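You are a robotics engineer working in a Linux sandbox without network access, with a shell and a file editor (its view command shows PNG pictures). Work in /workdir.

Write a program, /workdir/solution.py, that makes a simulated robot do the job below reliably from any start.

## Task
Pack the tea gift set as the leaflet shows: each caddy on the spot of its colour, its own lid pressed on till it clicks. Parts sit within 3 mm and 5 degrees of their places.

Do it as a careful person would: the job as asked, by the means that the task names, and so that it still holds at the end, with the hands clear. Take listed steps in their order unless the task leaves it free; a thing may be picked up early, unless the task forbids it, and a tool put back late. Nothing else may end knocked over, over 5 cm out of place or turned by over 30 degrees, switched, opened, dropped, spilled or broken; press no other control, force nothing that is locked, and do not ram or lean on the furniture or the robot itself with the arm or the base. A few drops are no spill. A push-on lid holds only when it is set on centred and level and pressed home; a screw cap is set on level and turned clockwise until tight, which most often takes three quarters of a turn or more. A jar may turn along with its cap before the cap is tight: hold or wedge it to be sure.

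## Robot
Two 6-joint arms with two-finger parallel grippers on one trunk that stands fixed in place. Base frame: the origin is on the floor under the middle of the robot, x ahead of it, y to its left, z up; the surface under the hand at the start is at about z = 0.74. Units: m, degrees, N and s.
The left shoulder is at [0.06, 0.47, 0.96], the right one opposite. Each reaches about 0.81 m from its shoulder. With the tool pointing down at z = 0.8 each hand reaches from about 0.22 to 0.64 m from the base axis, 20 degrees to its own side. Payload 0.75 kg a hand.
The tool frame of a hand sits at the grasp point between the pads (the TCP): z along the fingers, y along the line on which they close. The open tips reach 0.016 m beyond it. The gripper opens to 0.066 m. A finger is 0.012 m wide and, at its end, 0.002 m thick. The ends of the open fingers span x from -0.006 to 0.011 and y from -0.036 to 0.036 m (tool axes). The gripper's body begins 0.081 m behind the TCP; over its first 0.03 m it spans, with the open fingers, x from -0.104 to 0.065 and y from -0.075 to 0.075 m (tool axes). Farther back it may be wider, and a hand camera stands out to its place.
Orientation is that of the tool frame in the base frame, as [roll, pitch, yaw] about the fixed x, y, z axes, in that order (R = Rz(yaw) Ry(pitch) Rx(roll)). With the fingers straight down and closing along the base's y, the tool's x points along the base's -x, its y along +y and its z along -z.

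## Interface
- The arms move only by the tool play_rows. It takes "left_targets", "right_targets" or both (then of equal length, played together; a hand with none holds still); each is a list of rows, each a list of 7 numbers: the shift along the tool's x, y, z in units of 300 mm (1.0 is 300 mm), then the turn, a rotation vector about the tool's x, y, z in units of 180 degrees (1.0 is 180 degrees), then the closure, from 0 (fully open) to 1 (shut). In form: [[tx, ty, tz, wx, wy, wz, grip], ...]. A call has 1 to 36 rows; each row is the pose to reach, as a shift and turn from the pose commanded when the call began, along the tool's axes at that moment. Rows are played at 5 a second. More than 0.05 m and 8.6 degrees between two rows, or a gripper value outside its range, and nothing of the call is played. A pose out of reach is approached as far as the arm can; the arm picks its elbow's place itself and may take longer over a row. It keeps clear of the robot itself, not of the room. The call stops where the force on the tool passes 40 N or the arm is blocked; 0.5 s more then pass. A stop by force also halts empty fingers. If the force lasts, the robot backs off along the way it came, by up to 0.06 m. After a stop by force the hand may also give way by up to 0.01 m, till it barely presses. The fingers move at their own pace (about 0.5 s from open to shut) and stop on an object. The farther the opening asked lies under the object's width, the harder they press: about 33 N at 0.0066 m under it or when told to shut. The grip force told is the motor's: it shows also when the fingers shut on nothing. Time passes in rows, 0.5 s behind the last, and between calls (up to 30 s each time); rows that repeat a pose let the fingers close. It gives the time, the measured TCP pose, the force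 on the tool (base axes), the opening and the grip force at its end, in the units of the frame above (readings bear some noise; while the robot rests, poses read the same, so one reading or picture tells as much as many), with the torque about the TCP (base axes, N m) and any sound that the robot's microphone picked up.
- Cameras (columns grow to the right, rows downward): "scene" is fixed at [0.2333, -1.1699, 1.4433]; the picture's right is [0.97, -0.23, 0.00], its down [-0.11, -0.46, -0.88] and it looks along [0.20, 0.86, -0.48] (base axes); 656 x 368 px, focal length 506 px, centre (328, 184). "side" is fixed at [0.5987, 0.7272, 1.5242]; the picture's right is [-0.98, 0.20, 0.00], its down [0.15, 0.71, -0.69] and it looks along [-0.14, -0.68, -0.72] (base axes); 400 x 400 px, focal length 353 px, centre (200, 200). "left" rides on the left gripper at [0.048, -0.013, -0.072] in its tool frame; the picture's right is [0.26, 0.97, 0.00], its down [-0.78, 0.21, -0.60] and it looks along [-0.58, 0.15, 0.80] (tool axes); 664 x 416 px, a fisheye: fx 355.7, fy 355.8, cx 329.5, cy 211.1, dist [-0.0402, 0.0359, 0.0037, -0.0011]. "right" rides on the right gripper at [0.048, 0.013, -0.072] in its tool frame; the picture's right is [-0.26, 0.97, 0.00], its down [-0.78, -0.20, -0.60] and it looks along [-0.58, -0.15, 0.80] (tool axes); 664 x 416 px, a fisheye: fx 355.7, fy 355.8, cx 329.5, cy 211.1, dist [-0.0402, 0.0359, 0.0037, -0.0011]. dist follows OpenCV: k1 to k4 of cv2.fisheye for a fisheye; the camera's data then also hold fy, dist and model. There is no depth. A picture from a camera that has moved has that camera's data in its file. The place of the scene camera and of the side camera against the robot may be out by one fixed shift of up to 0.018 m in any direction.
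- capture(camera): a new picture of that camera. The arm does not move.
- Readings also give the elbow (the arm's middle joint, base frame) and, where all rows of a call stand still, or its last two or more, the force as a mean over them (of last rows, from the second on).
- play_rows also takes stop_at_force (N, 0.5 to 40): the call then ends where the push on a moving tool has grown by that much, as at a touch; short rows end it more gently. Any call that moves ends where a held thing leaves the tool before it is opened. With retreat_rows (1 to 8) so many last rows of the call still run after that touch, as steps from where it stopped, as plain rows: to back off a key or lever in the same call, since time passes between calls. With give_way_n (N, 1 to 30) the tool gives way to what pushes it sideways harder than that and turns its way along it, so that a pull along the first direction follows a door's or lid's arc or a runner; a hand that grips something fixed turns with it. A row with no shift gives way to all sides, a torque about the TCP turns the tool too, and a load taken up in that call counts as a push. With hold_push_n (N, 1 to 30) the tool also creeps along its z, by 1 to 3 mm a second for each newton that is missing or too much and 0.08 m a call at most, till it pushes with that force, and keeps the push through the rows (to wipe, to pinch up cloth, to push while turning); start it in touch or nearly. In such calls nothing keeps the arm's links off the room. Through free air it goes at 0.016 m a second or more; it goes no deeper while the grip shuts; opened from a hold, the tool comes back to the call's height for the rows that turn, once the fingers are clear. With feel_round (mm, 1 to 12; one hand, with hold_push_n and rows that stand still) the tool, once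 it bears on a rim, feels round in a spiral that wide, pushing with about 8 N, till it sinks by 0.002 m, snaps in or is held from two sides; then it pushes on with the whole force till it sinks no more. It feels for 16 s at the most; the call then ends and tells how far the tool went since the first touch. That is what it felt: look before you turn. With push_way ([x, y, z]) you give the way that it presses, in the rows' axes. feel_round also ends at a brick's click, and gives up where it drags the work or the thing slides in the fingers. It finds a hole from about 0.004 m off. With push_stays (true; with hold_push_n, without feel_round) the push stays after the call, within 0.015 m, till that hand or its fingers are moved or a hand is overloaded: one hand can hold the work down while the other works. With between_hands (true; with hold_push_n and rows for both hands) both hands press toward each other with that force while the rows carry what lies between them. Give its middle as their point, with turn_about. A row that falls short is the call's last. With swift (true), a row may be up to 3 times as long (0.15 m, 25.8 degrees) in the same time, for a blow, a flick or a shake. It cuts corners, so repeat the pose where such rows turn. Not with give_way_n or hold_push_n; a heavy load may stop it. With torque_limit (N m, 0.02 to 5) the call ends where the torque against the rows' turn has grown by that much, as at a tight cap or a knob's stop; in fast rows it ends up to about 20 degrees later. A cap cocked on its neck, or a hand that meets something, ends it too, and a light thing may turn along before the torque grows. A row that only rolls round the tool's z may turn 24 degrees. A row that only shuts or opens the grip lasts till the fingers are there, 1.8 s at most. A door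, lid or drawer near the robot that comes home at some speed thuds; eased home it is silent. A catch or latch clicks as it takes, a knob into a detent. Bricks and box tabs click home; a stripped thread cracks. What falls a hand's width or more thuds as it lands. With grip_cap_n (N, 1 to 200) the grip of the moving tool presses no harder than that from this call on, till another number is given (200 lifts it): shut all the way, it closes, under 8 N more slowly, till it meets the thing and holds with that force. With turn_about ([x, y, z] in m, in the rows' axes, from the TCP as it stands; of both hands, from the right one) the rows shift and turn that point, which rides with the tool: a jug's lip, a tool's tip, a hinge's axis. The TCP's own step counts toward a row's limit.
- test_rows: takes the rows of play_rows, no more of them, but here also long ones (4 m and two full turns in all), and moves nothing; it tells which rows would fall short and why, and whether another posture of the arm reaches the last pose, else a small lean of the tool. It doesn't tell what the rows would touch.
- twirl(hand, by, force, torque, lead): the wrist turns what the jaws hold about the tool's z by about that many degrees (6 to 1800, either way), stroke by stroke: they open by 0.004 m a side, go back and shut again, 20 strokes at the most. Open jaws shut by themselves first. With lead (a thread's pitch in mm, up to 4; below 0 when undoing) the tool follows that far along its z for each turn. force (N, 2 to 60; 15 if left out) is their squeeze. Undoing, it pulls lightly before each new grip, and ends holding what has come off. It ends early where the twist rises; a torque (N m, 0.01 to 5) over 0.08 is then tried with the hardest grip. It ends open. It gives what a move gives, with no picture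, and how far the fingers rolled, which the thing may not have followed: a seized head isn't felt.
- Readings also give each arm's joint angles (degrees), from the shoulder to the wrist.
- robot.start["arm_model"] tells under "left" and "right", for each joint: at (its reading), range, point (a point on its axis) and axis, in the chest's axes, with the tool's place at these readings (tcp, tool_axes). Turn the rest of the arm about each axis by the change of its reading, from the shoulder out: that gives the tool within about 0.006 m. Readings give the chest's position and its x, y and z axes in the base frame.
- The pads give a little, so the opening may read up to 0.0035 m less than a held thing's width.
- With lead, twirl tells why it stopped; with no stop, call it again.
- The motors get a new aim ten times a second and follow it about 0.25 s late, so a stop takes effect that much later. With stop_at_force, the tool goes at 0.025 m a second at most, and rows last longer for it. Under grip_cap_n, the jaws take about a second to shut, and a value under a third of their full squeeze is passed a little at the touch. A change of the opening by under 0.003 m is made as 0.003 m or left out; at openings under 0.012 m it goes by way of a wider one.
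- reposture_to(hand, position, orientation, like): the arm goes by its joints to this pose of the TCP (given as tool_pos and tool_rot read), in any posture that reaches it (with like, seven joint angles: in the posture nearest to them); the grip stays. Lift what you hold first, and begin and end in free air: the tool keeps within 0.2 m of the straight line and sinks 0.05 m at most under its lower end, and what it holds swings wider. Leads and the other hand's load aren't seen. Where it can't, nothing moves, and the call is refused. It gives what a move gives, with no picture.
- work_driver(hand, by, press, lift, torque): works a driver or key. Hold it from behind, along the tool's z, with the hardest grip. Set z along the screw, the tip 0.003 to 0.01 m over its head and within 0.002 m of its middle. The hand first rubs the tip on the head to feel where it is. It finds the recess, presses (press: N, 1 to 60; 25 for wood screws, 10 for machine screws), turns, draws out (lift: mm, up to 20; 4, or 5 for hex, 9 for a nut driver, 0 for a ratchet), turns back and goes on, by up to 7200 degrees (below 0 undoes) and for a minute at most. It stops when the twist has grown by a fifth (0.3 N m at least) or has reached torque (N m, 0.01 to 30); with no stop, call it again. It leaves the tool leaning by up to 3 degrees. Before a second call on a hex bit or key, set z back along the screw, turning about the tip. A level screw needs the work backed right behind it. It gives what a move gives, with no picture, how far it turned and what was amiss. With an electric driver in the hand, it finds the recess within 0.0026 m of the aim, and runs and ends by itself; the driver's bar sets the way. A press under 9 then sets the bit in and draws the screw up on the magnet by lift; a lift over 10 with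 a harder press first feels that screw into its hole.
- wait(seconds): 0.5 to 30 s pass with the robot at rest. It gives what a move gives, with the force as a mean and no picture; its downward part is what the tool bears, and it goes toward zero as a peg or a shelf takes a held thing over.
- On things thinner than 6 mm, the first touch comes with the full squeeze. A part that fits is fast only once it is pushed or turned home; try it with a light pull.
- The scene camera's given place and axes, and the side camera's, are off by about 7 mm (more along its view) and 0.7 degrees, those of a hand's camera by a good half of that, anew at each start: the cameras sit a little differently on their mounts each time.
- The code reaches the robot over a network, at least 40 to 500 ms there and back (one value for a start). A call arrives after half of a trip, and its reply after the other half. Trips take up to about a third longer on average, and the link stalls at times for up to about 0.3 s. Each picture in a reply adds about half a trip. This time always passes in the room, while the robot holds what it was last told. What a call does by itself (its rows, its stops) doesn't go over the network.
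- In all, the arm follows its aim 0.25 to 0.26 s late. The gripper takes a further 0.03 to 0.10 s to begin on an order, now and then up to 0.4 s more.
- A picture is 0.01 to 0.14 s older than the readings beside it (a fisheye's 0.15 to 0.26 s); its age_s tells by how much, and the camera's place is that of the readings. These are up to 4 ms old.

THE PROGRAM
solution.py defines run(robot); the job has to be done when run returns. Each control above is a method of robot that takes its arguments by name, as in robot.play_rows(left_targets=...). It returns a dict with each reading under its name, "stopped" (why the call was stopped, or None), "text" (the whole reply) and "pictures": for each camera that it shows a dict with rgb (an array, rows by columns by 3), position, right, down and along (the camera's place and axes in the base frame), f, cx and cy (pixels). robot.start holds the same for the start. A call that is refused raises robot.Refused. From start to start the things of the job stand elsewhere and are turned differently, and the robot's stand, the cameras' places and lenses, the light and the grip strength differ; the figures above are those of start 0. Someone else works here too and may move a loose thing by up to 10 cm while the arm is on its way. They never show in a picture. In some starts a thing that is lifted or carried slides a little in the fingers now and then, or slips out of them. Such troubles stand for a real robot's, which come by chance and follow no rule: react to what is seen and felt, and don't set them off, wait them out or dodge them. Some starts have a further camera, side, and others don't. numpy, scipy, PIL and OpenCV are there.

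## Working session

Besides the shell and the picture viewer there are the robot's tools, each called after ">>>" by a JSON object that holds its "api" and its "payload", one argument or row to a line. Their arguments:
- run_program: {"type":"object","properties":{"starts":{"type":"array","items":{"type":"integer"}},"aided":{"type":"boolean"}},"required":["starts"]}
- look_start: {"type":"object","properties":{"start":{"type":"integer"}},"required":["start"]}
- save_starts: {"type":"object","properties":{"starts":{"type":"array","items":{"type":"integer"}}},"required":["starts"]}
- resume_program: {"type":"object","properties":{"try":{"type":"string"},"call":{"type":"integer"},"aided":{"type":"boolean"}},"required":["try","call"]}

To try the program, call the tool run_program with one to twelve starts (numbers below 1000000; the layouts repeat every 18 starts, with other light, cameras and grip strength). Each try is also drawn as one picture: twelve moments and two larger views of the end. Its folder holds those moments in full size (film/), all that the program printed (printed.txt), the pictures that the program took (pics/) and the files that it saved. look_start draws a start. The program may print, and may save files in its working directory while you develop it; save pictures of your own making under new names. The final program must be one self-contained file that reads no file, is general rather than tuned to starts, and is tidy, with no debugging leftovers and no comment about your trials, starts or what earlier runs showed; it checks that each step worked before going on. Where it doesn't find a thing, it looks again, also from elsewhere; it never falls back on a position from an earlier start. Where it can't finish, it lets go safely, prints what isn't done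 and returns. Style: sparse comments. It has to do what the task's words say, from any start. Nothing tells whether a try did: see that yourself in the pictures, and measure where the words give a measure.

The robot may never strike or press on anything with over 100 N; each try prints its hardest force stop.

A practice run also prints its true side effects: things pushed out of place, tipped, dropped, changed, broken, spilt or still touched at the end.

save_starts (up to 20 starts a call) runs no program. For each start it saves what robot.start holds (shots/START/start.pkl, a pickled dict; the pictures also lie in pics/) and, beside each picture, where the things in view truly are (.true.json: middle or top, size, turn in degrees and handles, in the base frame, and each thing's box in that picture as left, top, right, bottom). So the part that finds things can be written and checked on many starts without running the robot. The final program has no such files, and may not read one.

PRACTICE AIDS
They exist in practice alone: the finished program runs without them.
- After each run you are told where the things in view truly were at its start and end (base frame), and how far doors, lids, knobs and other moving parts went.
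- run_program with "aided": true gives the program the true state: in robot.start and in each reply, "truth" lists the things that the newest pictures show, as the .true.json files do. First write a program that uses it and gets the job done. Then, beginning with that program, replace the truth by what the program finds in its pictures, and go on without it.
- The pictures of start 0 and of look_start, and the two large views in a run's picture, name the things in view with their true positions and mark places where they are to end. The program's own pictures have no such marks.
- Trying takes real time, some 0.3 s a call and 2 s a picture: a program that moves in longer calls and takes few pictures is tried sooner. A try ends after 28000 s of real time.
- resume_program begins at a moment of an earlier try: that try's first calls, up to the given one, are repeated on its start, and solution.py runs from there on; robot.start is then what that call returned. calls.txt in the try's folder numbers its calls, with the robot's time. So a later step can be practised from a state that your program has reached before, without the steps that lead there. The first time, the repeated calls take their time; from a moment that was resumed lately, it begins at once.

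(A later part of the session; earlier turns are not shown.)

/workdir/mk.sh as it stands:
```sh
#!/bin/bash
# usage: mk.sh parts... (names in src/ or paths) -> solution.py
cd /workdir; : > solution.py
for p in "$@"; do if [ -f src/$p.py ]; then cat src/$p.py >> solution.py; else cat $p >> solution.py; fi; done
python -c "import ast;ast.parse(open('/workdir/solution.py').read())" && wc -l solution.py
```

```bash
cd /workdir && ls && wc -l src/*.py && cat mkall.sh && cp -r src bak/src_i && ls bak
```

```text
anch.pkl
ba.py
bak
cal0.py
cal2.pkl
calls.py
close.pkl
cmds.py
dev.py
dims.pkl
ed.py
exp
mk.sh
mkall.sh
mod.py
mod2.py
mont.py
moves.pkl
old_vision.py
pic.py
pics
plant.py
replay.py
rp.py
runs
see.sh
shots
snaps.py
solution.py
src
st.sh
start0
sv.py
t1.py
t10.py
t11.py
t12.py
t13.py
t14.py
t15.py
t16.py
t17.py
t18.py
t19.py
t2.py
t20.py
t21.py
t22.py
t23.py
t24.py
t25.py
t26.py
t27.py
t28.py
t29.py
t3.py
t30.py
t31.py
t32.py
t33.py
t34.py
t35.py
t36.py
t37.py
t38.py
t39.py
t4.py
t40.py
t41.py
t42.py
t43.py
t44.py
t45.py
t46.py
t47.py
t48.py
t49.py
t5.py
t50.py
t51.py
t52.py
t53.py
t54.py
t55.py
t56.py
t57.py
t58.py
t59.py
t6.py
t60.py
t61.py
t62.py
t7.py
t8.py
t9.py
tones.pkl
tr.py
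v
ws.py
   103 src/a_geom.py
   155 src/b_shape.py
   253 src/c_vision.py
   129 src/d_models.py
   268 src/e_arm.py
   192 src/f_world.py
   196 src/g_search.py
   328 src/h_plan.py
   226 src/i_skills.py
   174 src/j_job.py
   337 src/k_hands.py
   182 src/old_vision.py
    28 src/p0_palette.py
  2571 total
#!/bin/bash
cd /workdir; ./mk.sh a_geom p0_palette b_shape c_vision d_models e_arm f_world g_search h_plan i_skills k_hands j_job "$@"
src_a
src_b
src_c
src_d
src_e
src_f
src_g
src_h
src_i
```

```bash
cd /workdir && cat src/j_job.py
```

```text
# ---------------------------------------------------------------- the job

class Place(Frame):
    """Where a thing of a kind belongs, and the thing that was packed there."""

    def __init__(self, kind, parent, x, y, z, yaw=0):
        super().__init__(pose(np.multiply([x, y, z], MM), rot_z(yaw)), parent)
        self.kind, self.thing, self.failures = kind, None, 0

    @property
    def filled(self):
        return self.thing is not None and self.thing.packed is self

    @property
    def allowed(self):
        """How far off the thing may sit."""
        return min(2.0 + 0.2 * self.failures, 2.7) * MM


class Packer(Handler):
    def __init__(self, robot):
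        super().__init__(robot)
        self.steps = []

    def read_tray(self):
        """Lays out the leaflet's steps, each a list of places."""
        rows = [(1.5 - k) * PITCH for k in range(4)]
        caddies = [Place(CADDIES[colour], self.tray, ROW, y, FLOOR) for colour, y in zip(self.colours, rows)]
        self.steps = [[Place(LONG, self.tray, 0, 0, FLOOR, 90)],
                      [Place(SHORT, self.tray, 0, y, FLOOR) for y in (-PITCH, 0, PITCH)],
                      caddies,
                      [Place(LIDS[place.kind.colour], place, 0, 0, 47.5) for place in caddies],
                      [Place(CUP, self.tray, -ROW, y, FLOOR) for y in rows[::-1]],
                      [Place(COVER, self.tray, 0, 0, FLOOR, 90)]]

    def unfilled(self):
        return [place for step in self.steps for place in step if not place.filled]

    def sits(self, thing, place):
        """Whether the thing is in its place; where that is in doubt, it is looked at again."""
        eyes = sorted(self.arms, key=lambda arm: norm(arm.shoulder - thing.centre))
        for eye in (None, *eyes):
            if eye and self.vantage(eye, thing):
                self.loosen(thing, self.leeway(thing, 3))
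                self.look(eye)
            _, up, turn = misplacement(thing, place)
            if thing.share > 0.45 and abs(up) < 3 * MM and turn < 4:
                self.level(thing, place.world[2, 3])
                if misplacement(thing, place)[0] < place.allowed:
                    return True
        thing.lost = thing.share < 0.3
        return False

    def audit(self):
        """Looks the packed things over; one that has left its place is loose again."""
        if any(thing.lost for thing in self.things):
            self.search()
        places = [place for step in self.steps for place in step if place.filled and place.thing in self.things]
        doubtful = set()
        for eye in self.arms:
            if places and self.vantage(eye, self.tray):
                self.jolt(0.5)
                self.follow_tray(self.look(eye))
                doubtful |= {place for place in places if place.thing.expected > 25 and place.thing.share < 0.3}
        for place in places:
            if place in doubtful or misplacement(place.thing, place)[0] > place.allowed:
                place.thing.expected = place.thing.matched = 0
                place.thing.packed = self.sits(place.thing, place) and place

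    def close(self, arm, spot):
        """The held lid has clicked onto the spot's caddy: from now on they are one thing."""
        lid, caddy = arm.held, spot.thing
        self.things.remove(lid)
        self.wanted.update({lid.kind: 0, caddy.kind: 0, CLOSED[lid.kind.colour]: 1})
        caddy.kind = spot.kind = CLOSED[lid.kind.colour]
        caddy.T = inv(arm.hand.T) @ pose([*lid.world[:2, 3], caddy.T[2, 3]])
        caddy.shape, caddy.parent, caddy.packed, arm.held = caddy.kind.shape, arm.hand, False, caddy

    def transfer(self, thing, hop, target):
        """Takes the thing to the hop's end, or home on the target if one is given; gives the arm that holds it."""
        self.pick(thing, hop)
        arm = self.hand_over(hop.arm, hop.onward) if hop.onward else hop.arm
        self.deliver(arm, target or Frame(hop.target), bool(target))
        if not target:
            self.release(arm, Frame(hop.target))
        return arm

    def make_room(self, thing):
        """Moves a loose neighbour of the thing farther off; tells whether there was one."""
        for other in sorted(self.standing(thing), key=lambda other: norm(other.centre - thing.centre)):
            if other.kind.round and not other.packed and norm(other.centre - thing.centre) < 0.1 + thing.shape.radius:
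                places = sorted(free_places(self, other)[0], key=lambda place: norm(place - other.centre))
                for place in [place for place in places if norm(place - thing.centre) > 0.12 + thing.shape.radius][:12:4]:
                    hop = Routes(self, other, pose(place), 0, SPARE / 2).best()
                    if hop:
                        return self.transfer(other, hop, None)
        return False

    def fetch(self, place):
        """Brings a thing home on the place, by way of others where the grip has to change; gives the arm."""
        kind = place.kind
        target = Frame(pose(place.T[:3, 3]), place.parent.thing) if kind.family == "lid" else place
        for _ in range(6):
            if any(thing.lost for thing in self.things) or kind in self.missing():
                self.search()
            loose = [thing for thing in self.things if thing.kind is kind and not (thing.packed or thing.lost)]
            must(loose, f"the {kind.name} is not to be seen")
            loose.sort(key=lambda thing: norm(thing.T[:3, 3] - target.world[:3, 3]))
            for thing, spare in itertools.product(loose, (SPARE, 6 * MM)):
                hop = Routes(self, thing, target.world, 0.2 * place.failures, spare).best()
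                if hop:
                    arm = self.transfer(thing, hop, target if hop.final else None)
                    if hop.final:
                        return arm
                    break
            else:
                loose[0].lost = not self.make_room(loose[0])
                must(not loose[0].lost, f"there is no way to pack the {kind.name}")
        raise Trouble(f"the {kind.name} doesn't get to its place")

    def pack(self, place):
        arm, kind = self.fetch(place), place.kind
        place.thing = arm.held
        if kind.family == "lid":
            place.thing.packed, place = place, place.parent
            self.close(arm, place)
        self.release(arm, place, 1.2 * MM if kind.round else np.inf)
        place.thing.packed = self.sits(place.thing, place) and place
        must(place.filled, f"the {place.kind.name} doesn't sit in its place")

    def work(self):
        try:
            self.survey()
        except Trouble:
            self.survey()
        self.read_tray()
        sure = True
        while self.unfilled():
            step = next(step for step in self.steps if not all(place.filled for place in step))
            # The place farthest from both shoulders is hardest to reach past its neighbours, so it comes first.
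            place = min((place for place in step if not place.filled),
                        key=lambda place: (place.failures // 3, abs(place.world[1, 3])))
            try:
                self.tidy()
                if not sure:
                    self.audit()
                    sure = True
                    continue
                self.pack(place)
                sure = [place.kind for place in self.unfilled()] != [COVER]
            except Trouble:
                place.failures, sure = place.failures + 1, False
                if place.failures > 7:
                    raise

    def finish(self):
        try:
            self.tidy()
            for arm in self.arms:
                self.park(arm)
        except Trouble as trouble:
            print("The hands may not be clear:", trouble)


def run(robot):
    packer = Packer(robot)
    try:
        packer.work()
    except Exception as trouble:
        undone = ", ".join(place.kind.name for place in packer.unfilled()) or "the whole set"
        print(f"Stopped: {trouble}. Not packed: {undone}.")
    packer.finish()
```

```bash
cd /workdir && cat src/k_hands.py
```

```text
# ---------------------------------------------------------------- picking and placing

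def misplacement(thing, target):
    """How far a thing is from a place: across, in height at its highest end, and in degrees."""
    T = thing.world
    home = aligned(thing.kind, target.world, T)
    off = apply(T, thing.shape.middle) - apply(home, thing.shape.middle)
    size = thing.shape.high[:2]
    return norm(off[:2]), off[2] + np.abs(T[2, :2]) @ size * (not thing.kind.round), norm(gap(T, home)[3:]) / DEG


def pinched(kind, T):
    """A pose in the hand's frame after the closing fingers have centred the thing."""
    if kind in HOLDERS:
        across, middle = T[:3, np.abs(T[1, :3]).argmax()], kind.shape.middle
        turn = swing(across, [0, np.sign(across[1]), 0])
        return pose(PAD + turn @ (apply(T, middle) - PAD) * [1, 0, 1], turn @ T[:3, :3]) @ pose(-middle)
    origin, axis = (T[:3, 3], T[:3, 2]) if kind.round else (apply(T, [0, 0, 0.1003]), T[:3, 0])
    grip, turn = origin + axis * (axis @ (PAD - origin)), swing(axis, axis * [1, 0, 1])
    return pose(grip * [1, 0, 1] + turn @ (T[:3, 3] - grip), turn @ T[:3, :3])


def slide_spread(thing, amount=1.0):
    """How a held thing may have slid and swung about the pads."""
    carry, stiff = carrying(thing.T[:3, 3] - PAD), 0.4 if thing.kind in HOLDERS else 1.5
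    return amount ** 2 * carry @ spread(2, 0.3, 2, stiff, 4, stiff) @ carry.T


class Handler(Scout):
    """Picks things up and sets them down, watching them all the while."""

    def watch(self, arm, thing):
        """Looks at a loose thing; whatever has gone from its place is marked as lost."""
        self.loosen(thing, rest_spread(self, thing.kind, thing.T, 1.5 if thing.kind.round else 0.4) / 2)
        view = self.look(arm)
        if thing.share < 0.6:
            self.loosen(thing, rest_spread(self, thing.kind, thing.T, 8) + thing.kind.round * spread(0, 0, 3, 7, 7, 0))
            self.learn(view)
        if thing.strayed and thing.share > 0.4 and (thing.kind in HOLDERS or thing.kind.family == "lid"):
            self.tell_top(view, thing)
        for other in self.things:
            near = other.kind in self.wanted and not other.packed and norm(other.centre - view.eye) < 0.25
            other.lost |= near and other.expected > 60 and other.share < 0.15
        thing.lost = thing.share < 0.4
        must(not any(other.lost for other in self.things if other.expected or other is thing), "something has moved")

    def tell_top(self, view, thing):
        """Only its notches show which way up a fallen divider is, and only the shade in its hollow a lid."""
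        scene, turned = self.scene(view), Thing(thing.kind, upturned(thing.kind, thing.T))
        if thing.kind.round:
            facing = unit(view.eye - thing.centre) @ thing.T[:3, 2]
            disc = DIRECTIONS * [0.02, 0.02, 0] + (facing > 0) * thing.kind.height * UP
            thing.doubts += facing * hollowness(view, apply(thing.T, disc), scene)
        else:
            edges = Edges(view, turned, [turned, *(other for other in scene if other is not thing)], 3)
            thing.doubts += edges.matched() - Edges(view, thing, scene, 3).matched()
        if thing.doubts > 0:
            thing.T, thing.doubts = turned.T, -thing.doubts
            self.reset(thing, rest_spread(self, thing.kind, thing.T, 2))
            self.learn(view)

    def pick(self, thing, hop):
        arm, hold, top_way = hop.arm, inv(thing.T) @ hop.hand, thing.T[:3, 2]
        if thing.kind in HOLDERS and self.vantage(arm, thing):
            self.watch(arm, thing)
        top = apply(thing.T, thing.shape.skin(0.05))[:, 2].max()
        depth = max(0.012, (top - apply(hop.hand, TIP)[:, 2].min() + 5 * MM) / -hop.hand[2, 2])
        far = backed(hop.hand, min(depth + 0.03, 0.075))
        far[2, 3] += max(0.0, MAT_Z + 0.07 - apply(far, TIP)[:, 2].min())
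        arm.grip = closure(OPEN if thing.kind.round else hop.opening + 0.015)
        self.travel(arm, reachable(arm, far))
        self.confirm(thing, hop, hold, top_way)
        arm.grip, arm.low = closure(hop.opening), True
        must(arm.move(reachable(arm, backed(thing.T @ hold, min(depth, 0.05)))), "the approach was stopped")
        self.confirm(thing, hop, hold, top_way)
        must(arm.settle(thing.T @ hold, 1.3 * MM, 1.5 * MM), "the approach was stopped")
        must(norm(arm.miss(thing.T @ hold)) < 4 * MM, "the fingers met something")
        if hop.grip.by_edges:
            must(arm.press(backed(thing.T @ hold, -5 * MM), 2, PAD), "the approach was stopped")
        rise, thing.origin = rise_for(thing.kind, over_tray(self.tray, thing.centre[:2])), thing.T
        self.grasp(arm, thing, hop.grip.width)
        must(arm.move(reachable(arm, shifted(arm.hand.T, rise * UP)), 0.012), "the lift was stopped")
        arm.low = False
        self.check_hold(arm)

    def confirm(self, thing, hop, hold, top_way):
        """Looks at the thing again and makes sure that the planned grip still suits it."""
        self.watch(hop.arm, thing)
        hand = thing.T @ hold
        room = Obstacles(self.standing(thing)).slack(hand, *hand_skin(hop.opening))
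        must(hop.arm.joints(hand) is not None and room > -1 * MM and thing.T[:3, 2] @ top_way > 0,
             f"the {thing.kind.name} needs another grip")

    def grasp(self, arm, thing, width):
        arm.jaws(width - 0.008)
        must(abs(arm.width - width) < min(6 * MM, 0.8 * width), f"the fingers missed the {thing.kind.name}")
        thing.T, thing.parent, thing.packed = pinched(thing.kind, inv(arm.hand.T) @ thing.world), arm.hand, False
        arm.held, arm.span = thing, arm.width
        self.reset(thing, slide_spread(thing, 0.4))

    def hand_over(self, giver, grips):
        """Passes the held thing to the other hand, which takes it in one of the grips."""
        thing, taker, obstacles = giver.held, self.other(giver), Obstacles(self.standing())
        ways = itertools.islice(meetings(self, giver, thing, inv(thing.T), giver.width, grips), 8)
        T, grip, hold = next((way for way in ways if way_to(giver, way[0] @ inv(thing.T), obstacles)), [None] * 3)
        must(grip, f"the {thing.kind.name} can't be handed over")
        self.travel(giver, T @ inv(thing.T))
        self.loosen(thing, spread(2, 2, 2, 2, 2, 2))
        if self.vantage(taker, thing):
            self.check_hold(giver)
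        taker.grip = closure(opening_for(grip.width))
        self.go(taker, backed(thing.world @ hold, 0.065))
        taker.low = True
        for back in (0.035, 0):
            self.check_hold(giver)
            must(taker.settle(backed(thing.world @ hold, back), 1.5 * MM, 1.5 * MM), "the approach was stopped")
        self.grasp(taker, thing, grip.width)
        giver.held, giver.low, taker.low = None, True, False
        giver.jaws(opening_for(giver.width))
        self.withdraw(giver)
        self.loosen(thing, slide_spread(thing))
        self.check_hold(taker)
        return taker

    def check_hold(self, arm):
        """Sees how the thing now sits in the fingers, also with the other hand's camera if that is at hand."""
        thing, helper = arm.held, self.other(arm)
        must(arm.holds(), f"the {thing.kind.name} has slipped out")
        self.loosen(thing, slide_spread(thing, 0.15 if thing.kind.round else 0.3))
        for eye in [arm] * (thing.kind not in HOLDERS) + [helper] * (helper not in self.parked):
            view = self.look(eye)
            self.follow_tray(view)
            self.follow_slide(arm, view)
            must(thing.share > 0.25, f"the {thing.kind.name} isn't seen in the hand")

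    def follow_tray(self, view):
        tray = self.tray
        if tray.expected > 60 and tray.share < 0.3 and norm(tray.centre - view.eye) < 0.3:
            self.jolt(6)
            self.learn(view)
            tray.lost = tray.share < 0.2
            must(not tray.lost, "the tray has moved")

    def follow_slide(self, arm, view):
        """A slide in the fingers is believed only if it fits the picture much better."""
        thing = arm.held
        starts = [thing.T]
        if thing.share < 0.6:
            view.weigh()
            slides = np.array([pose(PAD + [x, 0, z], rot_y(turn)) @ pose(-PAD) @ thing.T
                               for x, z in lattice((-0.02, -0.02), (0.021, 0.021), 0.004) for turn in range(-40, 41, 4)])
            starts.append(slides[agreement([view], thing.shape, arm.hand.T @ slides).argmax()])
        for T in starts:
            slid = Thing(thing.kind, T, arm.hand)
            scene = [slid, *(other for other in self.scene(view) if other is not thing)]
            edges = fit([view], scene, {slid: 25}, [slid], slide_spread(slid, 2))[0][0]
            if edges.matched() > max(1.2 * thing.matched + 5, 0.55 * edges.expected):
                thing.T = slid.T
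                self.reset(thing, slide_spread(thing, 0.5))
                self.learn(view)

    def over(self, arm, target, height):
        """The hand's pose that has its load at a height over the target."""
        thing = arm.held
        return shifted(aligned(thing.kind, target.world, thing.world), height * UP) @ inv(thing.T)

    def carry(self, arm, target, rise):
        """Brings the held thing over the target, in a stance from which it can be set down."""
        thing = arm.held
        for _ in range(3):
            obstacles = Obstacles(self.standing())
            hand = stance(arm, thing.kind, target.world, inv(thing.T), opening_for(arm.width), rise, obstacles, 1.5 * MM)[1]
            must(hand is not None, f"the {thing.kind.name} can't be set down in this grip")
            self.travel(arm, shifted(hand, rise * UP))
            if not thing.kind.round and arm.holds():
                self.vantage(self.other(arm), thing)
            self.check_hold(arm)
            hand = self.over(arm, target, 0)
            if arm.joints(hand) is not None and obstacles.slack(hand, *hand_skin(opening_for(arm.width))) > -2 * MM:
                return
        raise Trouble(f"the {thing.kind.name} keeps sliding")

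    def line_up(self, arm, target, height, within):
        for slack in (1.3, 1.3, 1.5, 2):
            must(arm.settle(self.over(arm, target, height), within, 1.5 * MM), "the descent was stopped")
            self.check_hold(arm)
            if arm.miss(self.over(arm, target, height))[0] < slack * within:
                return
        raise Trouble(f"the {arm.held.kind.name} can't be lined up")

    def lowered(self, arm, target, height):
        """Like over, but keeping the fine turn of the wrist."""
        marks = arm.marks().mean(0)
        return shifted(arm.hand.T, apply(self.over(arm, target, height), marks) - apply(arm.hand.T, marks))

    def set_down(self, arm, target, within):
        """Brings the held thing to a hair over the target: once it touches, the soft arm can't steer it."""
        must(arm.settle(self.over(arm, target, 2.1 * MM), within, 1.3 * MM), "the descent was stopped")

    def slot_in(self, arm, target, above, entered):
        thing = arm.held
        self.line_up(arm, target, above, 0.9 * MM)
        must(arm.move(self.lowered(arm, target, entered), 0.004, free=False), "the descent was stopped")
        self.jolt(0.4)
        self.check_hold(arm)
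        must(misplacement(thing, target)[1] < entered + 6 * MM, f"the {thing.kind.name} doesn't go in")
        for force in (3, 5, 9, 14):
            hand = self.over(arm, target, 0)
            if arm.joints(hand) is None:
                hand = self.lowered(arm, target, 0)
            if thing.kind in HOLDERS:
                # Rubbing at its far end, a divider would swing in the fingers and wedge.
                hand = shifted(hand, 1 * MM * unit((hand[:3, 3] - thing.centre) * [1, 1, 0]))
            must(arm.press(hand, force, thing.T[:3, 3]), "the descent was stopped")
            self.jolt(0.5)
            self.check_hold(arm)
            home = misplacement(thing, target)[1] < 3 * MM
            arm.rest()
            if home:
                return
        raise Trouble(f"the {thing.kind.name} jams")

    def press_on(self, arm, target):
        self.line_up(arm, target, 12.5 * MM, 0.8 * MM)
        lid, home = arm.held, self.lowered(arm, target, 0)
        arm.sounds = ""
        for force in (12, 20, 27):
            if arm.clicked() or not arm.press(home, force, lid.T[:3, 3]):
                break
        self.jolt(0.4)
        must(arm.clicked(), f"the {lid.kind.name} doesn't click")
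        arm.rest()

    def place(self, arm, target, final):
        kind = arm.held.kind
        self.carry(arm, target, rise_for(kind, final))
        arm.low = True
        if final and kind.family == "lid":
            self.press_on(arm, target)
        elif kind in HOLDERS and tilt_of(target.world) < 5:
            self.slot_in(arm, target, *((0.035, 0.022) if final else (0.016, 0.005)))
        elif final and kind is COVER:
            self.slot_in(arm, target, 0.037, 0.022)
        else:
            self.line_up(arm, target, 6 * MM, 2.5 * MM)
            self.set_down(arm, target, 0.7 * MM if final else 3 * MM)

    def deliver(self, arm, target, final):
        """Brings the held thing home on the target, trying again as long as it stays in the hand."""
        for _ in range(2):
            try:
                return self.place(arm, target, final)
            except Trouble:
                self.recover(arm)
                if not arm.held:
                    raise
        self.place(arm, target, final)

    def set_aside(self, arm):
        """Stands the held thing where there is room, or failing that lays it down as it is."""
        thing, obstacles = arm.held, Obstacles(self.standing())
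        targets, R = resting_places(self, thing, arm)[:40], thing.world[:3, :3]
        load = thing.shape.skin(0.015)
        foot = [*(R @ thing.shape.middle)[:2], (load @ R[2]).min()]
        laid = [pose(place - foot, R) for place in RANDOM.permutation(free_places(self, thing)[0])]
        laid = [T for T in laid if obstacles.slack(shifted(T, 8 * MM * UP), load, np.zeros(len(load))) > 7 * MM]
        for k, T in enumerate(targets + laid):
            if stance(arm, thing.kind, T, inv(thing.T), opening_for(arm.width), 0.03, obstacles)[1] is not None:
                self.deliver(arm, Frame(T), False)
                self.release(arm, Frame(T))
                thing.lost = k >= len(targets)
                return
        raise Trouble(f"the {thing.kind.name} can't be put down")

    def let_go(self, arm, target):
        thing, T = arm.held, arm.held.world
        arm.jaws(opening_for(arm.width + 2 * MM))
        thing.parent, arm.held = None, None
        thing.T = aligned(thing.kind, target.world, T)
        thing.T[:2, 3] = T[:2, 3]
        self.reset(thing, self.leeway(thing, 1.5 if tilt_of(T) < 45 else 5))

    def release(self, arm, target, within=np.inf):
        """Lets go and draws back; a thing that has come to stand off the target is shifted first."""
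        thing, width = arm.held, arm.width + 1 * MM
        self.let_go(arm, target)
        for _ in range(4 * (within < 1)):
            self.look(arm)
            if thing.share < 0.45 or misplacement(thing, target)[0] < within:
                break
            self.grasp(arm, thing, width)
            must(arm.settle(shifted(arm.hand.T, 3 * MM * UP), 3 * MM, 1.8 * MM), "the lift was stopped")
            self.set_down(arm, target, 0.6 * MM)
            self.let_go(arm, target)
            within += 0.2 * MM
        self.withdraw(arm)
        self.jolt(0.3)
        for eye in (arm, self.other(arm)):
            if eye not in self.parked:
                self.look(eye)

    def leeway(self, thing, across):
        """How far a thing may be from where it was let go; one that goes into slots may also have stuck."""
        if thing.kind.round:
            return rest_spread(self, thing.kind, thing.T, across)
        return spread(across, across, *[1.3 * across] * 3, 1)

    def withdraw(self, arm):
        must(arm.move(reachable(arm, backed(arm.hand.T, 0.05)), 0.012), "the hand can't draw back")
        arm.low = False

    def recover(self, arm):
        """After a trouble: gives up a lost load, and gets the hand and what it holds into free air."""
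        if arm.held and not arm.holds():
            thing, arm.held = arm.held, None
            thing.T, thing.parent, thing.lost = thing.world, None, True
        if not arm.synced:
            self.jolt(3)
        if arm.low and arm.held:
            lowest = apply(arm.held.world, arm.held.shape.skin(0.05))[:, 2].min()
            rise = max(0.02, MAT_Z + FLOOR * MM + rise_for(arm.held.kind, True) - lowest)
            arm.settle(reachable(arm, shifted(arm.hand.T, rise * UP)), 6 * MM, 5 * MM)
        elif arm.low:
            arm.jaws(min(OPEN, arm.width + 0.016))
            self.withdraw(arm)
        arm.low = False
        if self.tray and self.tray.lost:
            self.find_tray(min(self.arms, key=lambda eye: bool(eye.held)))

    def tidy(self):
        """Gets both hands empty and into free air."""
        for arm in self.arms:
            self.recover(arm)
            if arm.held:
                self.set_aside(arm)
```

```bash
cd /workdir && cat src/i_skills.py src/f_world.py
```

```text
# ---------------------------------------------------------------- looking round

class Trouble(Exception):
    """A step that didn't work out and may be tried again."""


def must(condition, otherwise):
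    if not condition:
        raise Trouble(otherwise)


WANTED = {COVER: 1, LONG: 1, SHORT: 3, **dict.fromkeys([*CADDIES.values(), *LIDS.values()], 1), CUP: 4}


def coverage(view, points, bodies=(), steep=0.8):
    """How well the view shows points past the fingers and other bodies, from 0 to 1."""
    distance, rays = np.linalg.norm(points - view.eye, axis=1), unit(points - view.eye)
    clear = view.inside(view.project(points), 25) & (view.cast(rays, bodies)[0] > distance)
    return clear * np.minimum(0.33 / distance, 1) ** 2 * np.clip(-rays[:, 2] / steep, 0, 1) ** 2


class Scout(World):
    """Moves the hands through free air and finds the things with their cameras."""

    def __init__(self, robot):
        super().__init__(robot)
        self.parked, self.wanted = set(), dict(WANTED)
        self.first_views = {arm: self.view(arm, robot.start["pictures"][arm.side]) for arm in self.arms}

    @property
    def headroom(self):
        """A cover that has been dropped may have come to rest on other things."""
        return 0.07 * any(cover.lost for cover in self.all("cover"))

    @property
    def unseen(self):
        """The space in which the cover, the tallest thing, may be while its place isn't known."""
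        return [Thing(UNSEEN, pose(self.headroom * UP))] * (COVER in self.missing())

    def obstacles(self, arm):
        other = self.other(arm)
        return Obstacles(self.standing() + self.unseen + other.body() + [other.held] * bool(other.held))

    def travel(self, arm, T):
        self.park(self.other(arm))
        self.go(arm, T)

    def go(self, arm, T):
        if not arm.synced:
            arm.sync()
        path = way_to(arm, T, self.obstacles(arm))
        must(path, f"the {arm.side} hand has no free way")
        self.parked.discard(arm)
        must(arm.follow(path, hold=3), f"the {arm.side} arm was stopped on its way")

    def park(self, arm):
        if arm not in self.parked:
            self.go(arm, pose(arm.shoulder + [0.25, 0, 0.05], tool(0, 0)))
            self.parked.add(arm)

    def reach(self, arm, T):
        """Goes to a viewpoint, if there is a way."""
        if T is None or not way_to(arm, T, Obstacles(self.standing() + self.unseen)):
            return False
        arm.grip = arm.grip if arm.held else 0.0
        self.travel(arm, T)
        return True

    def vantage(self, eye, thing):
        """Brings a hand's camera to where it sees the thing well, a flat one from the side; tells whether it could."""
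        other = self.other(eye)
        if not other.held:
            self.park(other)
        obstacles, skin = self.obstacles(eye), hand_skin(OPEN)[0]
        points = apply(thing.world, RANDOM.permutation(thing.shape.skin(0.03))[:60])
        screens = other.body() + [near for near in self.standing(thing) if norm(near.centre - thing.centre) < 0.12]

        def worth(T):
            view = self.first_views[eye].moved(T)
            toward = unit(thing.centre - view.eye)
            facing = -toward[2] if thing.kind.round or thing.kind is TRAY else abs(toward @ thing.world[:3, 1])
            seen = coverage(view, points + 3 * MM * UP, screens, 0.3).mean() * 0.27 / norm(thing.centre - view.eye)
            return seen * (0.3 + facing) - 0.1 * awkwardness(eye.joints(T))

        low, high = (0.22 if other.held else 0.17, -60, -10, -20), (0.36, 60, 45, 20)
        hands = [viewpoint(eye, thing.centre, *RANDOM.uniform(low, high), 0.1) for _ in range(90)]
        hands = [T for T in hands if T is not None and obstacles.slack(T, skin, np.full(len(skin), 0.025)) > 0
                 and eye.sign * (T[1, 3] - other.hand.T[1, 3]) > 0.1]
        for T in sorted(hands, key=worth, reverse=True)[:5]:
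            if worth(T) > 0.05 and way_to(eye, T, obstacles):
                eye.grip = 0.0
                self.go(eye, T)
                return True
        return False

    def visit(self, arm, place, *how):
        return self.reach(arm, viewpoint(arm, np.array([*place[:2], MAT_Z]), *how))

    def find_tray(self, arm):
        for place in ((0.55, -0.03), (0.55, -0.2), (0.55, 0.15), (0.42, -0.03)):
            if not self.visit(arm, place, 0.36, 10 * arm.sign):
                continue
            view = self.view(arm)
            view.weigh()
            found = sightings(self, TRAY, [view], 1, (0.35, -0.4), (0.8, 0.35))
            if not found:
                continue
            flat = pose([*found[0][:2, 3], MAT_Z], rot_z(heading(found[0][:, 0])))
            if self.tray is None:
                self.tray = self.add(TRAY, flat, spread(40, 40, 0.01, 0.001, 0.001, 5))
                self.mat = self.add(MAT, flat @ pose([-0.055, 0, 0]), spread(4, 4, 0.01, 0.001, 0.001, 0.5), self.tray)
                self.surroundings += [Thing(kind, pose(), self.mat) for kind in (TABLE, LEAFLET)]
            elif self.tray.lost:
                self.replace_tray(flat)
            self.anchor(view, self.tray, found[0])
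            self.learn(view)
            if self.tray.matched > 0.6 * self.tray.expected:
                return view
        raise Trouble("the tray is not to be seen")

    def replace_tray(self, T):
        """The tray has been found elsewhere; what is packed in it has gone along."""
        move = aligned(TRAY, T, self.tray.T) @ inv(self.tray.T)
        for thing in self.things:
            if thing is self.tray or thing.packed:
                thing.T, thing.lost = move @ thing.T, False
        self.jolt(5)

    def calibrate(self, arm):
        """Learns the arm's errors from views of the tray in very different postures."""
        self.fit_camera(self.first_views[arm])
        views = [self.find_tray(arm)]
        for aside, distance, turn, lean, roll in ((0, 0.27, -35, -5, 0), (0, 0.24, 35, 10, 0),
                                                  (0.03, 0.2, 0, 30, 20), (0.05, 0.17, -10, 0, -20)):
            if self.visit(arm, self.tray.centre + [0, arm.sign * aside, 0], distance, arm.sign * turn, lean, roll):
                views.append(self.look(arm))
        return views

    def sweep(self, arm, places, views=(), distance=0.31):
        """Takes further views till each place has been seen well about twice."""
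        points = np.column_stack([places, np.full(len(places), MAT_Z + 0.02)])
        seen = sum((coverage(view, points) for view in views), np.zeros(len(points)))
        hands = [viewpoint(arm, target, distance, *RANDOM.uniform((-45, -25, -25), (45, 15, 25)), 0.14 + self.headroom)
                 for target in RANDOM.choice(points, 150)]
        hands = [T for T in hands if T is not None and awkwardness(arm.joints(T)) < 2]
        gains = np.array([coverage(self.first_views[arm].moved(T), points) for T in hands]).reshape(-1, len(points))
        chosen, taken_now = [], []
        while len(gains) and len(chosen) < 9:
            worth = (np.sqrt(np.minimum(seen + gains, 1.8)) - np.sqrt(np.minimum(seen, 1.8))).sum(1)
            best = worth.argmax()
            if worth[best] < min(4, 0.05 * len(points)):
                break
            chosen.append((hands[best], arm.joints(hands[best])))
            seen += gains[best]
            gains[[norm(T[:3, 3] - hands[best][:3, 3]) < 0.07 for T in hands]] = 0
        while chosen:
            T, _ = chosen.pop(np.argmin([np.abs(q - arm.q).max() for _, q in chosen]))
            if self.reach(arm, T):
                taken_now.append(self.look(arm))
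        return taken_now

    def area(self, arm):
        """The arm's half of the mat and of the table round it."""
        ys = sorted([-0.02 * arm.sign, 0.54 * arm.sign])
        return apply(self.mat.T, np.pad(lattice((-0.2, ys[0]), (0.27, ys[1]), 0.03), ((0, 0), (0, 1))))[:, :2]

    def spot_colours(self, views):
        """The colours of the tray's spots, from its left end on."""
        spots = apply(self.tray.T, [[ROW * MM, (1.5 - k) * PITCH * MM, FLOOR * MM] for k in range(4)])
        off = np.zeros((4, 4))
        for view in views:
            pixels = view.project(spots)
            seen = view.inside(pixels) & (view.cast(view.rays(pixels), [self.tray])[1] == MATERIAL["spot"])
            misfits = misfit(tones(view.sample(pixels))[:, None], [MATERIAL[colour] for colour in COLOURS])
            off += seen[:, None] * np.minimum(misfits, 30)
        return [COLOURS[k] for k in min(itertools.permutations(range(4)), key=lambda order: off[range(4), order].sum())]

    def missing(self):
        counts = {kind: count - sum(thing.kind is kind and not thing.lost for thing in self.things)
                  for kind, count in self.wanted.items()}
        return {kind: count for kind, count in counts.items() if count > 0}

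    def discover(self, views, low=ROOM[0], high=ROOM[1], tumbled=True):
        """Searches the views for all that is missing within a rectangle."""
        low = np.maximum(low, [self.mat.T[0, 3] + TABLE.shape.low[0], ROOM[0, 1]])
        for view in views:
            view.frame.parent.T = view.arm.true(view.q)
            view.weigh([thing for thing in self.standing() if view.shows(thing)])
        for kind, count in self.missing().items():
            for T in sightings(self, kind, views, count, low, np.maximum(high, low + 0.1), tumbled):
                lost = [thing for thing in self.things if thing.kind is kind and thing.lost]
                thing = min(lost, key=lambda other: norm(other.T[:3, 3] - T[:3, 3]), default=None)
                cov = rest_spread(self, kind, T, 4)
                thing = thing or self.add(kind, T, cov)
                thing.T, thing.strayed, thing.lost, thing.packed, thing.doubts = T, thing.lost, False, False, 0
                self.reset(thing, cov)
                if lacks_holder(self, kind, T):
                    self.add(HOLDERS[kind], T, cov)
                for view in views:
                    view.mask(thing)

    def survey(self):
        views = []
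        for arm in self.arms:
            views += self.calibrate(arm)
            views += self.sweep(arm, self.area(arm), views)
        self.discover(views, tumbled=False)
        for view in views:
            self.learn(view)
        self.colours = self.spot_colours(views)
        self.search()

    def search(self):
        """Looks for whatever is missing: first round where it last was, then everywhere."""
        for thing in self.things:
            if thing.lost:
                last = thing.centre[:2]
                arm = min(self.arms, key=lambda arm: norm(arm.shoulder[:2] - last))
                near = lattice(last - 0.12, last + 0.121, 0.03)
                self.discover(self.sweep(arm, near[np.linalg.norm(near - last, axis=1) < 0.125], (), 0.26 + self.headroom),
                              last - 0.17, last + 0.17)
        for arm in 2 * self.arms:
            if self.missing():
                self.discover(self.sweep(arm, self.area(arm)))

# ---------------------------------------------------------------- what is known about the room

ARM_PRIOR = np.diag(np.square([*np.multiply([0.7, 0.5, 0.5, 2.5, 2.5, 2.5], DEG), 9 * MM, 4 * MM, 3 * MM,
                               *[0.25 * DEG] * 3, *[1.0 * MM] * 3, *[0.5 * DEG] * 3]))
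ARM_DRIFT = np.diag(np.square([*np.multiply([0.02, 0.02, 0.03, 0.06, 0.06, 0.06], DEG), *[0.12 * MM] * 3, *[0] * 9]))


class Thing(Frame):
    def __init__(self, kind, T, parent=None):
        super().__init__(T, parent, kind.shape)
        self.kind, self.origin = kind, T
        self.packed = self.lost = self.strayed = False
        self.expected = self.matched = self.doubts = 0

    @property
    def centre(self):
        return apply(self.world, self.shape.middle)

    @property
    def share(self):
        """How much of its outline the last picture bore out."""
        return self.matched / (self.expected + 5)

    def correct(self, step):
        self.T = nudged(self.T, step)


def camera_pose(picture):
    u, _, v = np.linalg.svd(np.column_stack([picture["right"], picture["down"], picture["along"]]))
    return pose(picture["position"], u @ v)


class World:
    """The things and the arms' calibrations, under one covariance that every picture narrows."""

    def __init__(self, robot):
        self.robot, self.things, self.slots, self.cov = robot, [], {}, np.zeros((0, 0))
        self.tray = self.mat = None
        self.surroundings = [Thing(PLATFORM, pose())]
        self.arms = [Arm(robot, "left"), Arm(robot, "right")]
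        for arm in self.arms:
            self.reset(arm, ARM_PRIOR)

    def reset(self, owner, cov):
        if owner not in self.slots:
            self.slots[owner] = slice(len(self.cov), len(self.cov) + len(cov))
            self.cov = np.pad(self.cov, (0, len(cov)))
        slot = self.slots[owner]
        self.cov[slot], self.cov[:, slot] = 0, 0
        self.cov[slot, slot] = cov

    def loosen(self, owner, cov):
        self.cov[self.slots[owner], self.slots[owner]] += cov

    def jolt(self, across):
        """The tray may have been pushed by so many millimetres, and what is packed in it by a little more."""
        G = np.zeros((len(self.cov), 6))
        for thing in self.things:
            if thing is self.tray or thing.packed:
                G[self.slots[thing]] = carrying(thing.T[:3, 3] - self.tray.T[:3, 3])
                self.loosen(thing, thing.kind.round * spread(0.4, 0.4, 0, 0, 0, 0))
        self.cov += G @ spread(across, across, 0, 0, 0, across / 3) @ G.T

    def add(self, kind, T, cov, beside=None):
        """A new thing; one placed beside another shares that one's doubt."""
        thing = Thing(kind, T)
        self.things.append(thing)
        self.reset(thing, 0 * cov)
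        if beside:
            self.cov[self.slots[thing]] = self.cov[self.slots[beside]]
            self.cov[:, self.slots[thing]] = self.cov[:, self.slots[beside]]
        self.loosen(thing, cov)
        return thing

    def all(self, family):
        return [thing for thing in self.things if thing.kind.family == family]

    def standing(self, *but):
        """Everything that is known to be somewhere and isn't in a hand."""
        held = [arm.held for arm in self.arms]
        return [thing for thing in self.surroundings + self.things if not (thing.lost or thing in held or thing in but)]

    def scene(self, view):
        bodies = [thing for thing in self.surroundings + self.things if not thing.lost] + self.other(view.arm).body()
        return [body for body in bodies if view.shows(body)]

    def other(self, arm):
        return self.arms[1 - self.arms.index(arm)]

    def view(self, arm, picture=None):
        """A picture from the hand, with the hand where its calibration puts it."""
        picture = picture or self.robot.capture(camera=arm.side)["pictures"][arm.side]
        arm.refine(camera_pose(picture) @ inv(arm.mount))
        view = View(picture, Frame(arm.camera, arm.hand), arm.fingers(), arm.gain)
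        view.arm, view.q = arm, arm.q
        self.balance(view)
        return view

    def balance(self, view):
        """Scales the picture's colours till the large surfaces show their usual ones."""
        pixels = view.grid(14).reshape(-1, 2)
        seen = view.sample(pixels)
        if self.mat:
            material = view.cast(view.rays(pixels), self.scene(view))[1]
            plain = np.isin(material, [MATERIAL[name] for name in ("mat", "cream", "table")])
            plain &= misfit(tones(seen), material) < 25
        else:
            material, tone = np.full(len(seen), MATERIAL["mat"]), tones(seen)
            plain = (np.abs(tone[:, 1:]).max(1) < 0.2) & (seen.mean(1) > 55) & (view.rays(pixels)[:, 2] < -0.6)
        if plain.sum() > 25:
            view.gain = view.arm.gain = view.gain * np.median(USUAL[material[plain]] / np.maximum(seen[plain], 1), 0)

    def fit_camera(self, view):
        """Places the camera on the hand by the outline of the fingers."""
        fits = []
        for shift in [(0, 0, 0), *itertools.product((-4 * MM, 4 * MM), repeat=3)]:
            view.frame.T = shifted(view.arm.mount, shift)
            edges, _ = fit([view], [], dict.fromkeys(view.fingers, 40), [view.frame], spread(4, 4, 4, 0.35, 0.35, 0.35))
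            fits.append((sum(edge.matched(1) for edge in edges) - norm(shift), view.frame.T))
        view.frame.T = view.arm.camera = max(fits, key=lambda f: f[0])[1]

    def absorb(self, H, before, after, change):
        """Spreads what was learnt about the quantities H over everything that is tied to them."""
        gain = self.cov @ H.T @ np.linalg.inv(before)
        cov = self.cov - gain @ (before - after) @ gain.T
        self.cov = (cov + cov.T) / 2
        for owner, slot in self.slots.items():
            owner.correct(gain[slot] @ change)

    def anchor(self, view, thing, seen):
        """Takes in that the view shows the thing roughly at a given pose."""
        hand, H = view.frame.parent, np.zeros((6, len(self.cov)))
        H[:, self.slots[view.arm]] = -carrying(seen[:3, 3] - hand.T[:3, 3]) @ view.arm.sensitivity(view.q)
        H[:, self.slots[thing]] = np.eye(6)
        self.absorb(H, H @ self.cov @ H.T + spread(4, 4, 4, 1, 1, 1), 0, gap(seen, thing.T))
        hand.T = view.arm.true(view.q)

    def level(self, thing, z):
        """Takes in that the thing stands flat at a height."""
        H = np.zeros((3, len(self.cov)))
        H[:, self.slots[thing]] = np.eye(6)[2:5]
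        change = np.array([z - thing.T[2, 3], *rotvec(swing(thing.T[:3, 2], UP))[:2]])
        self.absorb(H, H @ self.cov @ H.T + spread(0, 0, 0.2, 0.2, 0.2, 0)[2:5, 2:5], 0, change)

    def learn(self, view):
        """Fits the hand and everything known to the view; things that don't match it are left out."""
        arm, hand = view.arm, view.frame.parent
        hand.T = arm.true(view.q)
        scene = self.scene(view)
        self.loosen(arm, ARM_DRIFT)
        for thing in self.things:
            thing.expected = thing.matched = 0
        # A divider is edge-on to the camera of the hand that holds it.
        things = [thing for thing in scene if thing in self.slots and not (thing is arm.held and thing.kind in HOLDERS)]
        while things:
            free = [hand, *things]
            start = [frame.T for frame in free]
            H = np.zeros((6 * len(free), len(self.cov)))
            H[:6, self.slots[arm]] = arm.sensitivity(view.q)
            for k, thing in enumerate(things, 1):
                H[6 * k:6 * k + 6, self.slots[thing]] = np.eye(6)
            before = H @ self.cov @ H.T
            before[:6, :6] += spread(0.15, 0.15, 0.15, 0.03, 0.03, 0.03) + 0.002 * np.diag(np.diag(before)[:6])
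            reaches = {thing: self.doubt(view, thing, before, k) for k, thing in enumerate(things, 1)}
            view.edges, after = fit([view], scene, reaches, free, before)
            for edge in view.edges:
                edge.body.expected, edge.body.matched = edge.expected, edge.matched()
            change = np.concatenate([gap(frame.T, T) for frame, T in zip(free, start)])
            for frame, T in zip(free, start):
                frame.T = T
            good = [thing for thing in things if thing.matched >= 0.3 * thing.expected or not thing.matched]
            if len(good) == len(things):
                self.absorb(H, before, after, change)
                break
            things = good
        hand.T = arm.true(view.q)
        return view

    @staticmethod
    def doubt(view, thing, cov, k):
        """How many pixels off the thing's edges may be."""
        centre, G = thing.centre, np.zeros((6, len(cov)))
        G[:, 6 * k:6 * k + 6] = np.eye(6)
        if thing is not view.arm.held:
            G[:, :6] = -carrying(centre - view.frame.parent.T[:3, 3])
        variance, size = np.diag(G @ cov @ G.T), min(thing.shape.radius, 0.15)
        error = math.sqrt(variance[:3].sum() + variance[3:].sum() * size ** 2 / 2)
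        return float(np.clip(2 * error * view.focal[0] / max(norm(centre - view.eye) - size / 2, 0.09), 4, 40))

    def look(self, arm):
        return self.learn(self.view(arm))
```

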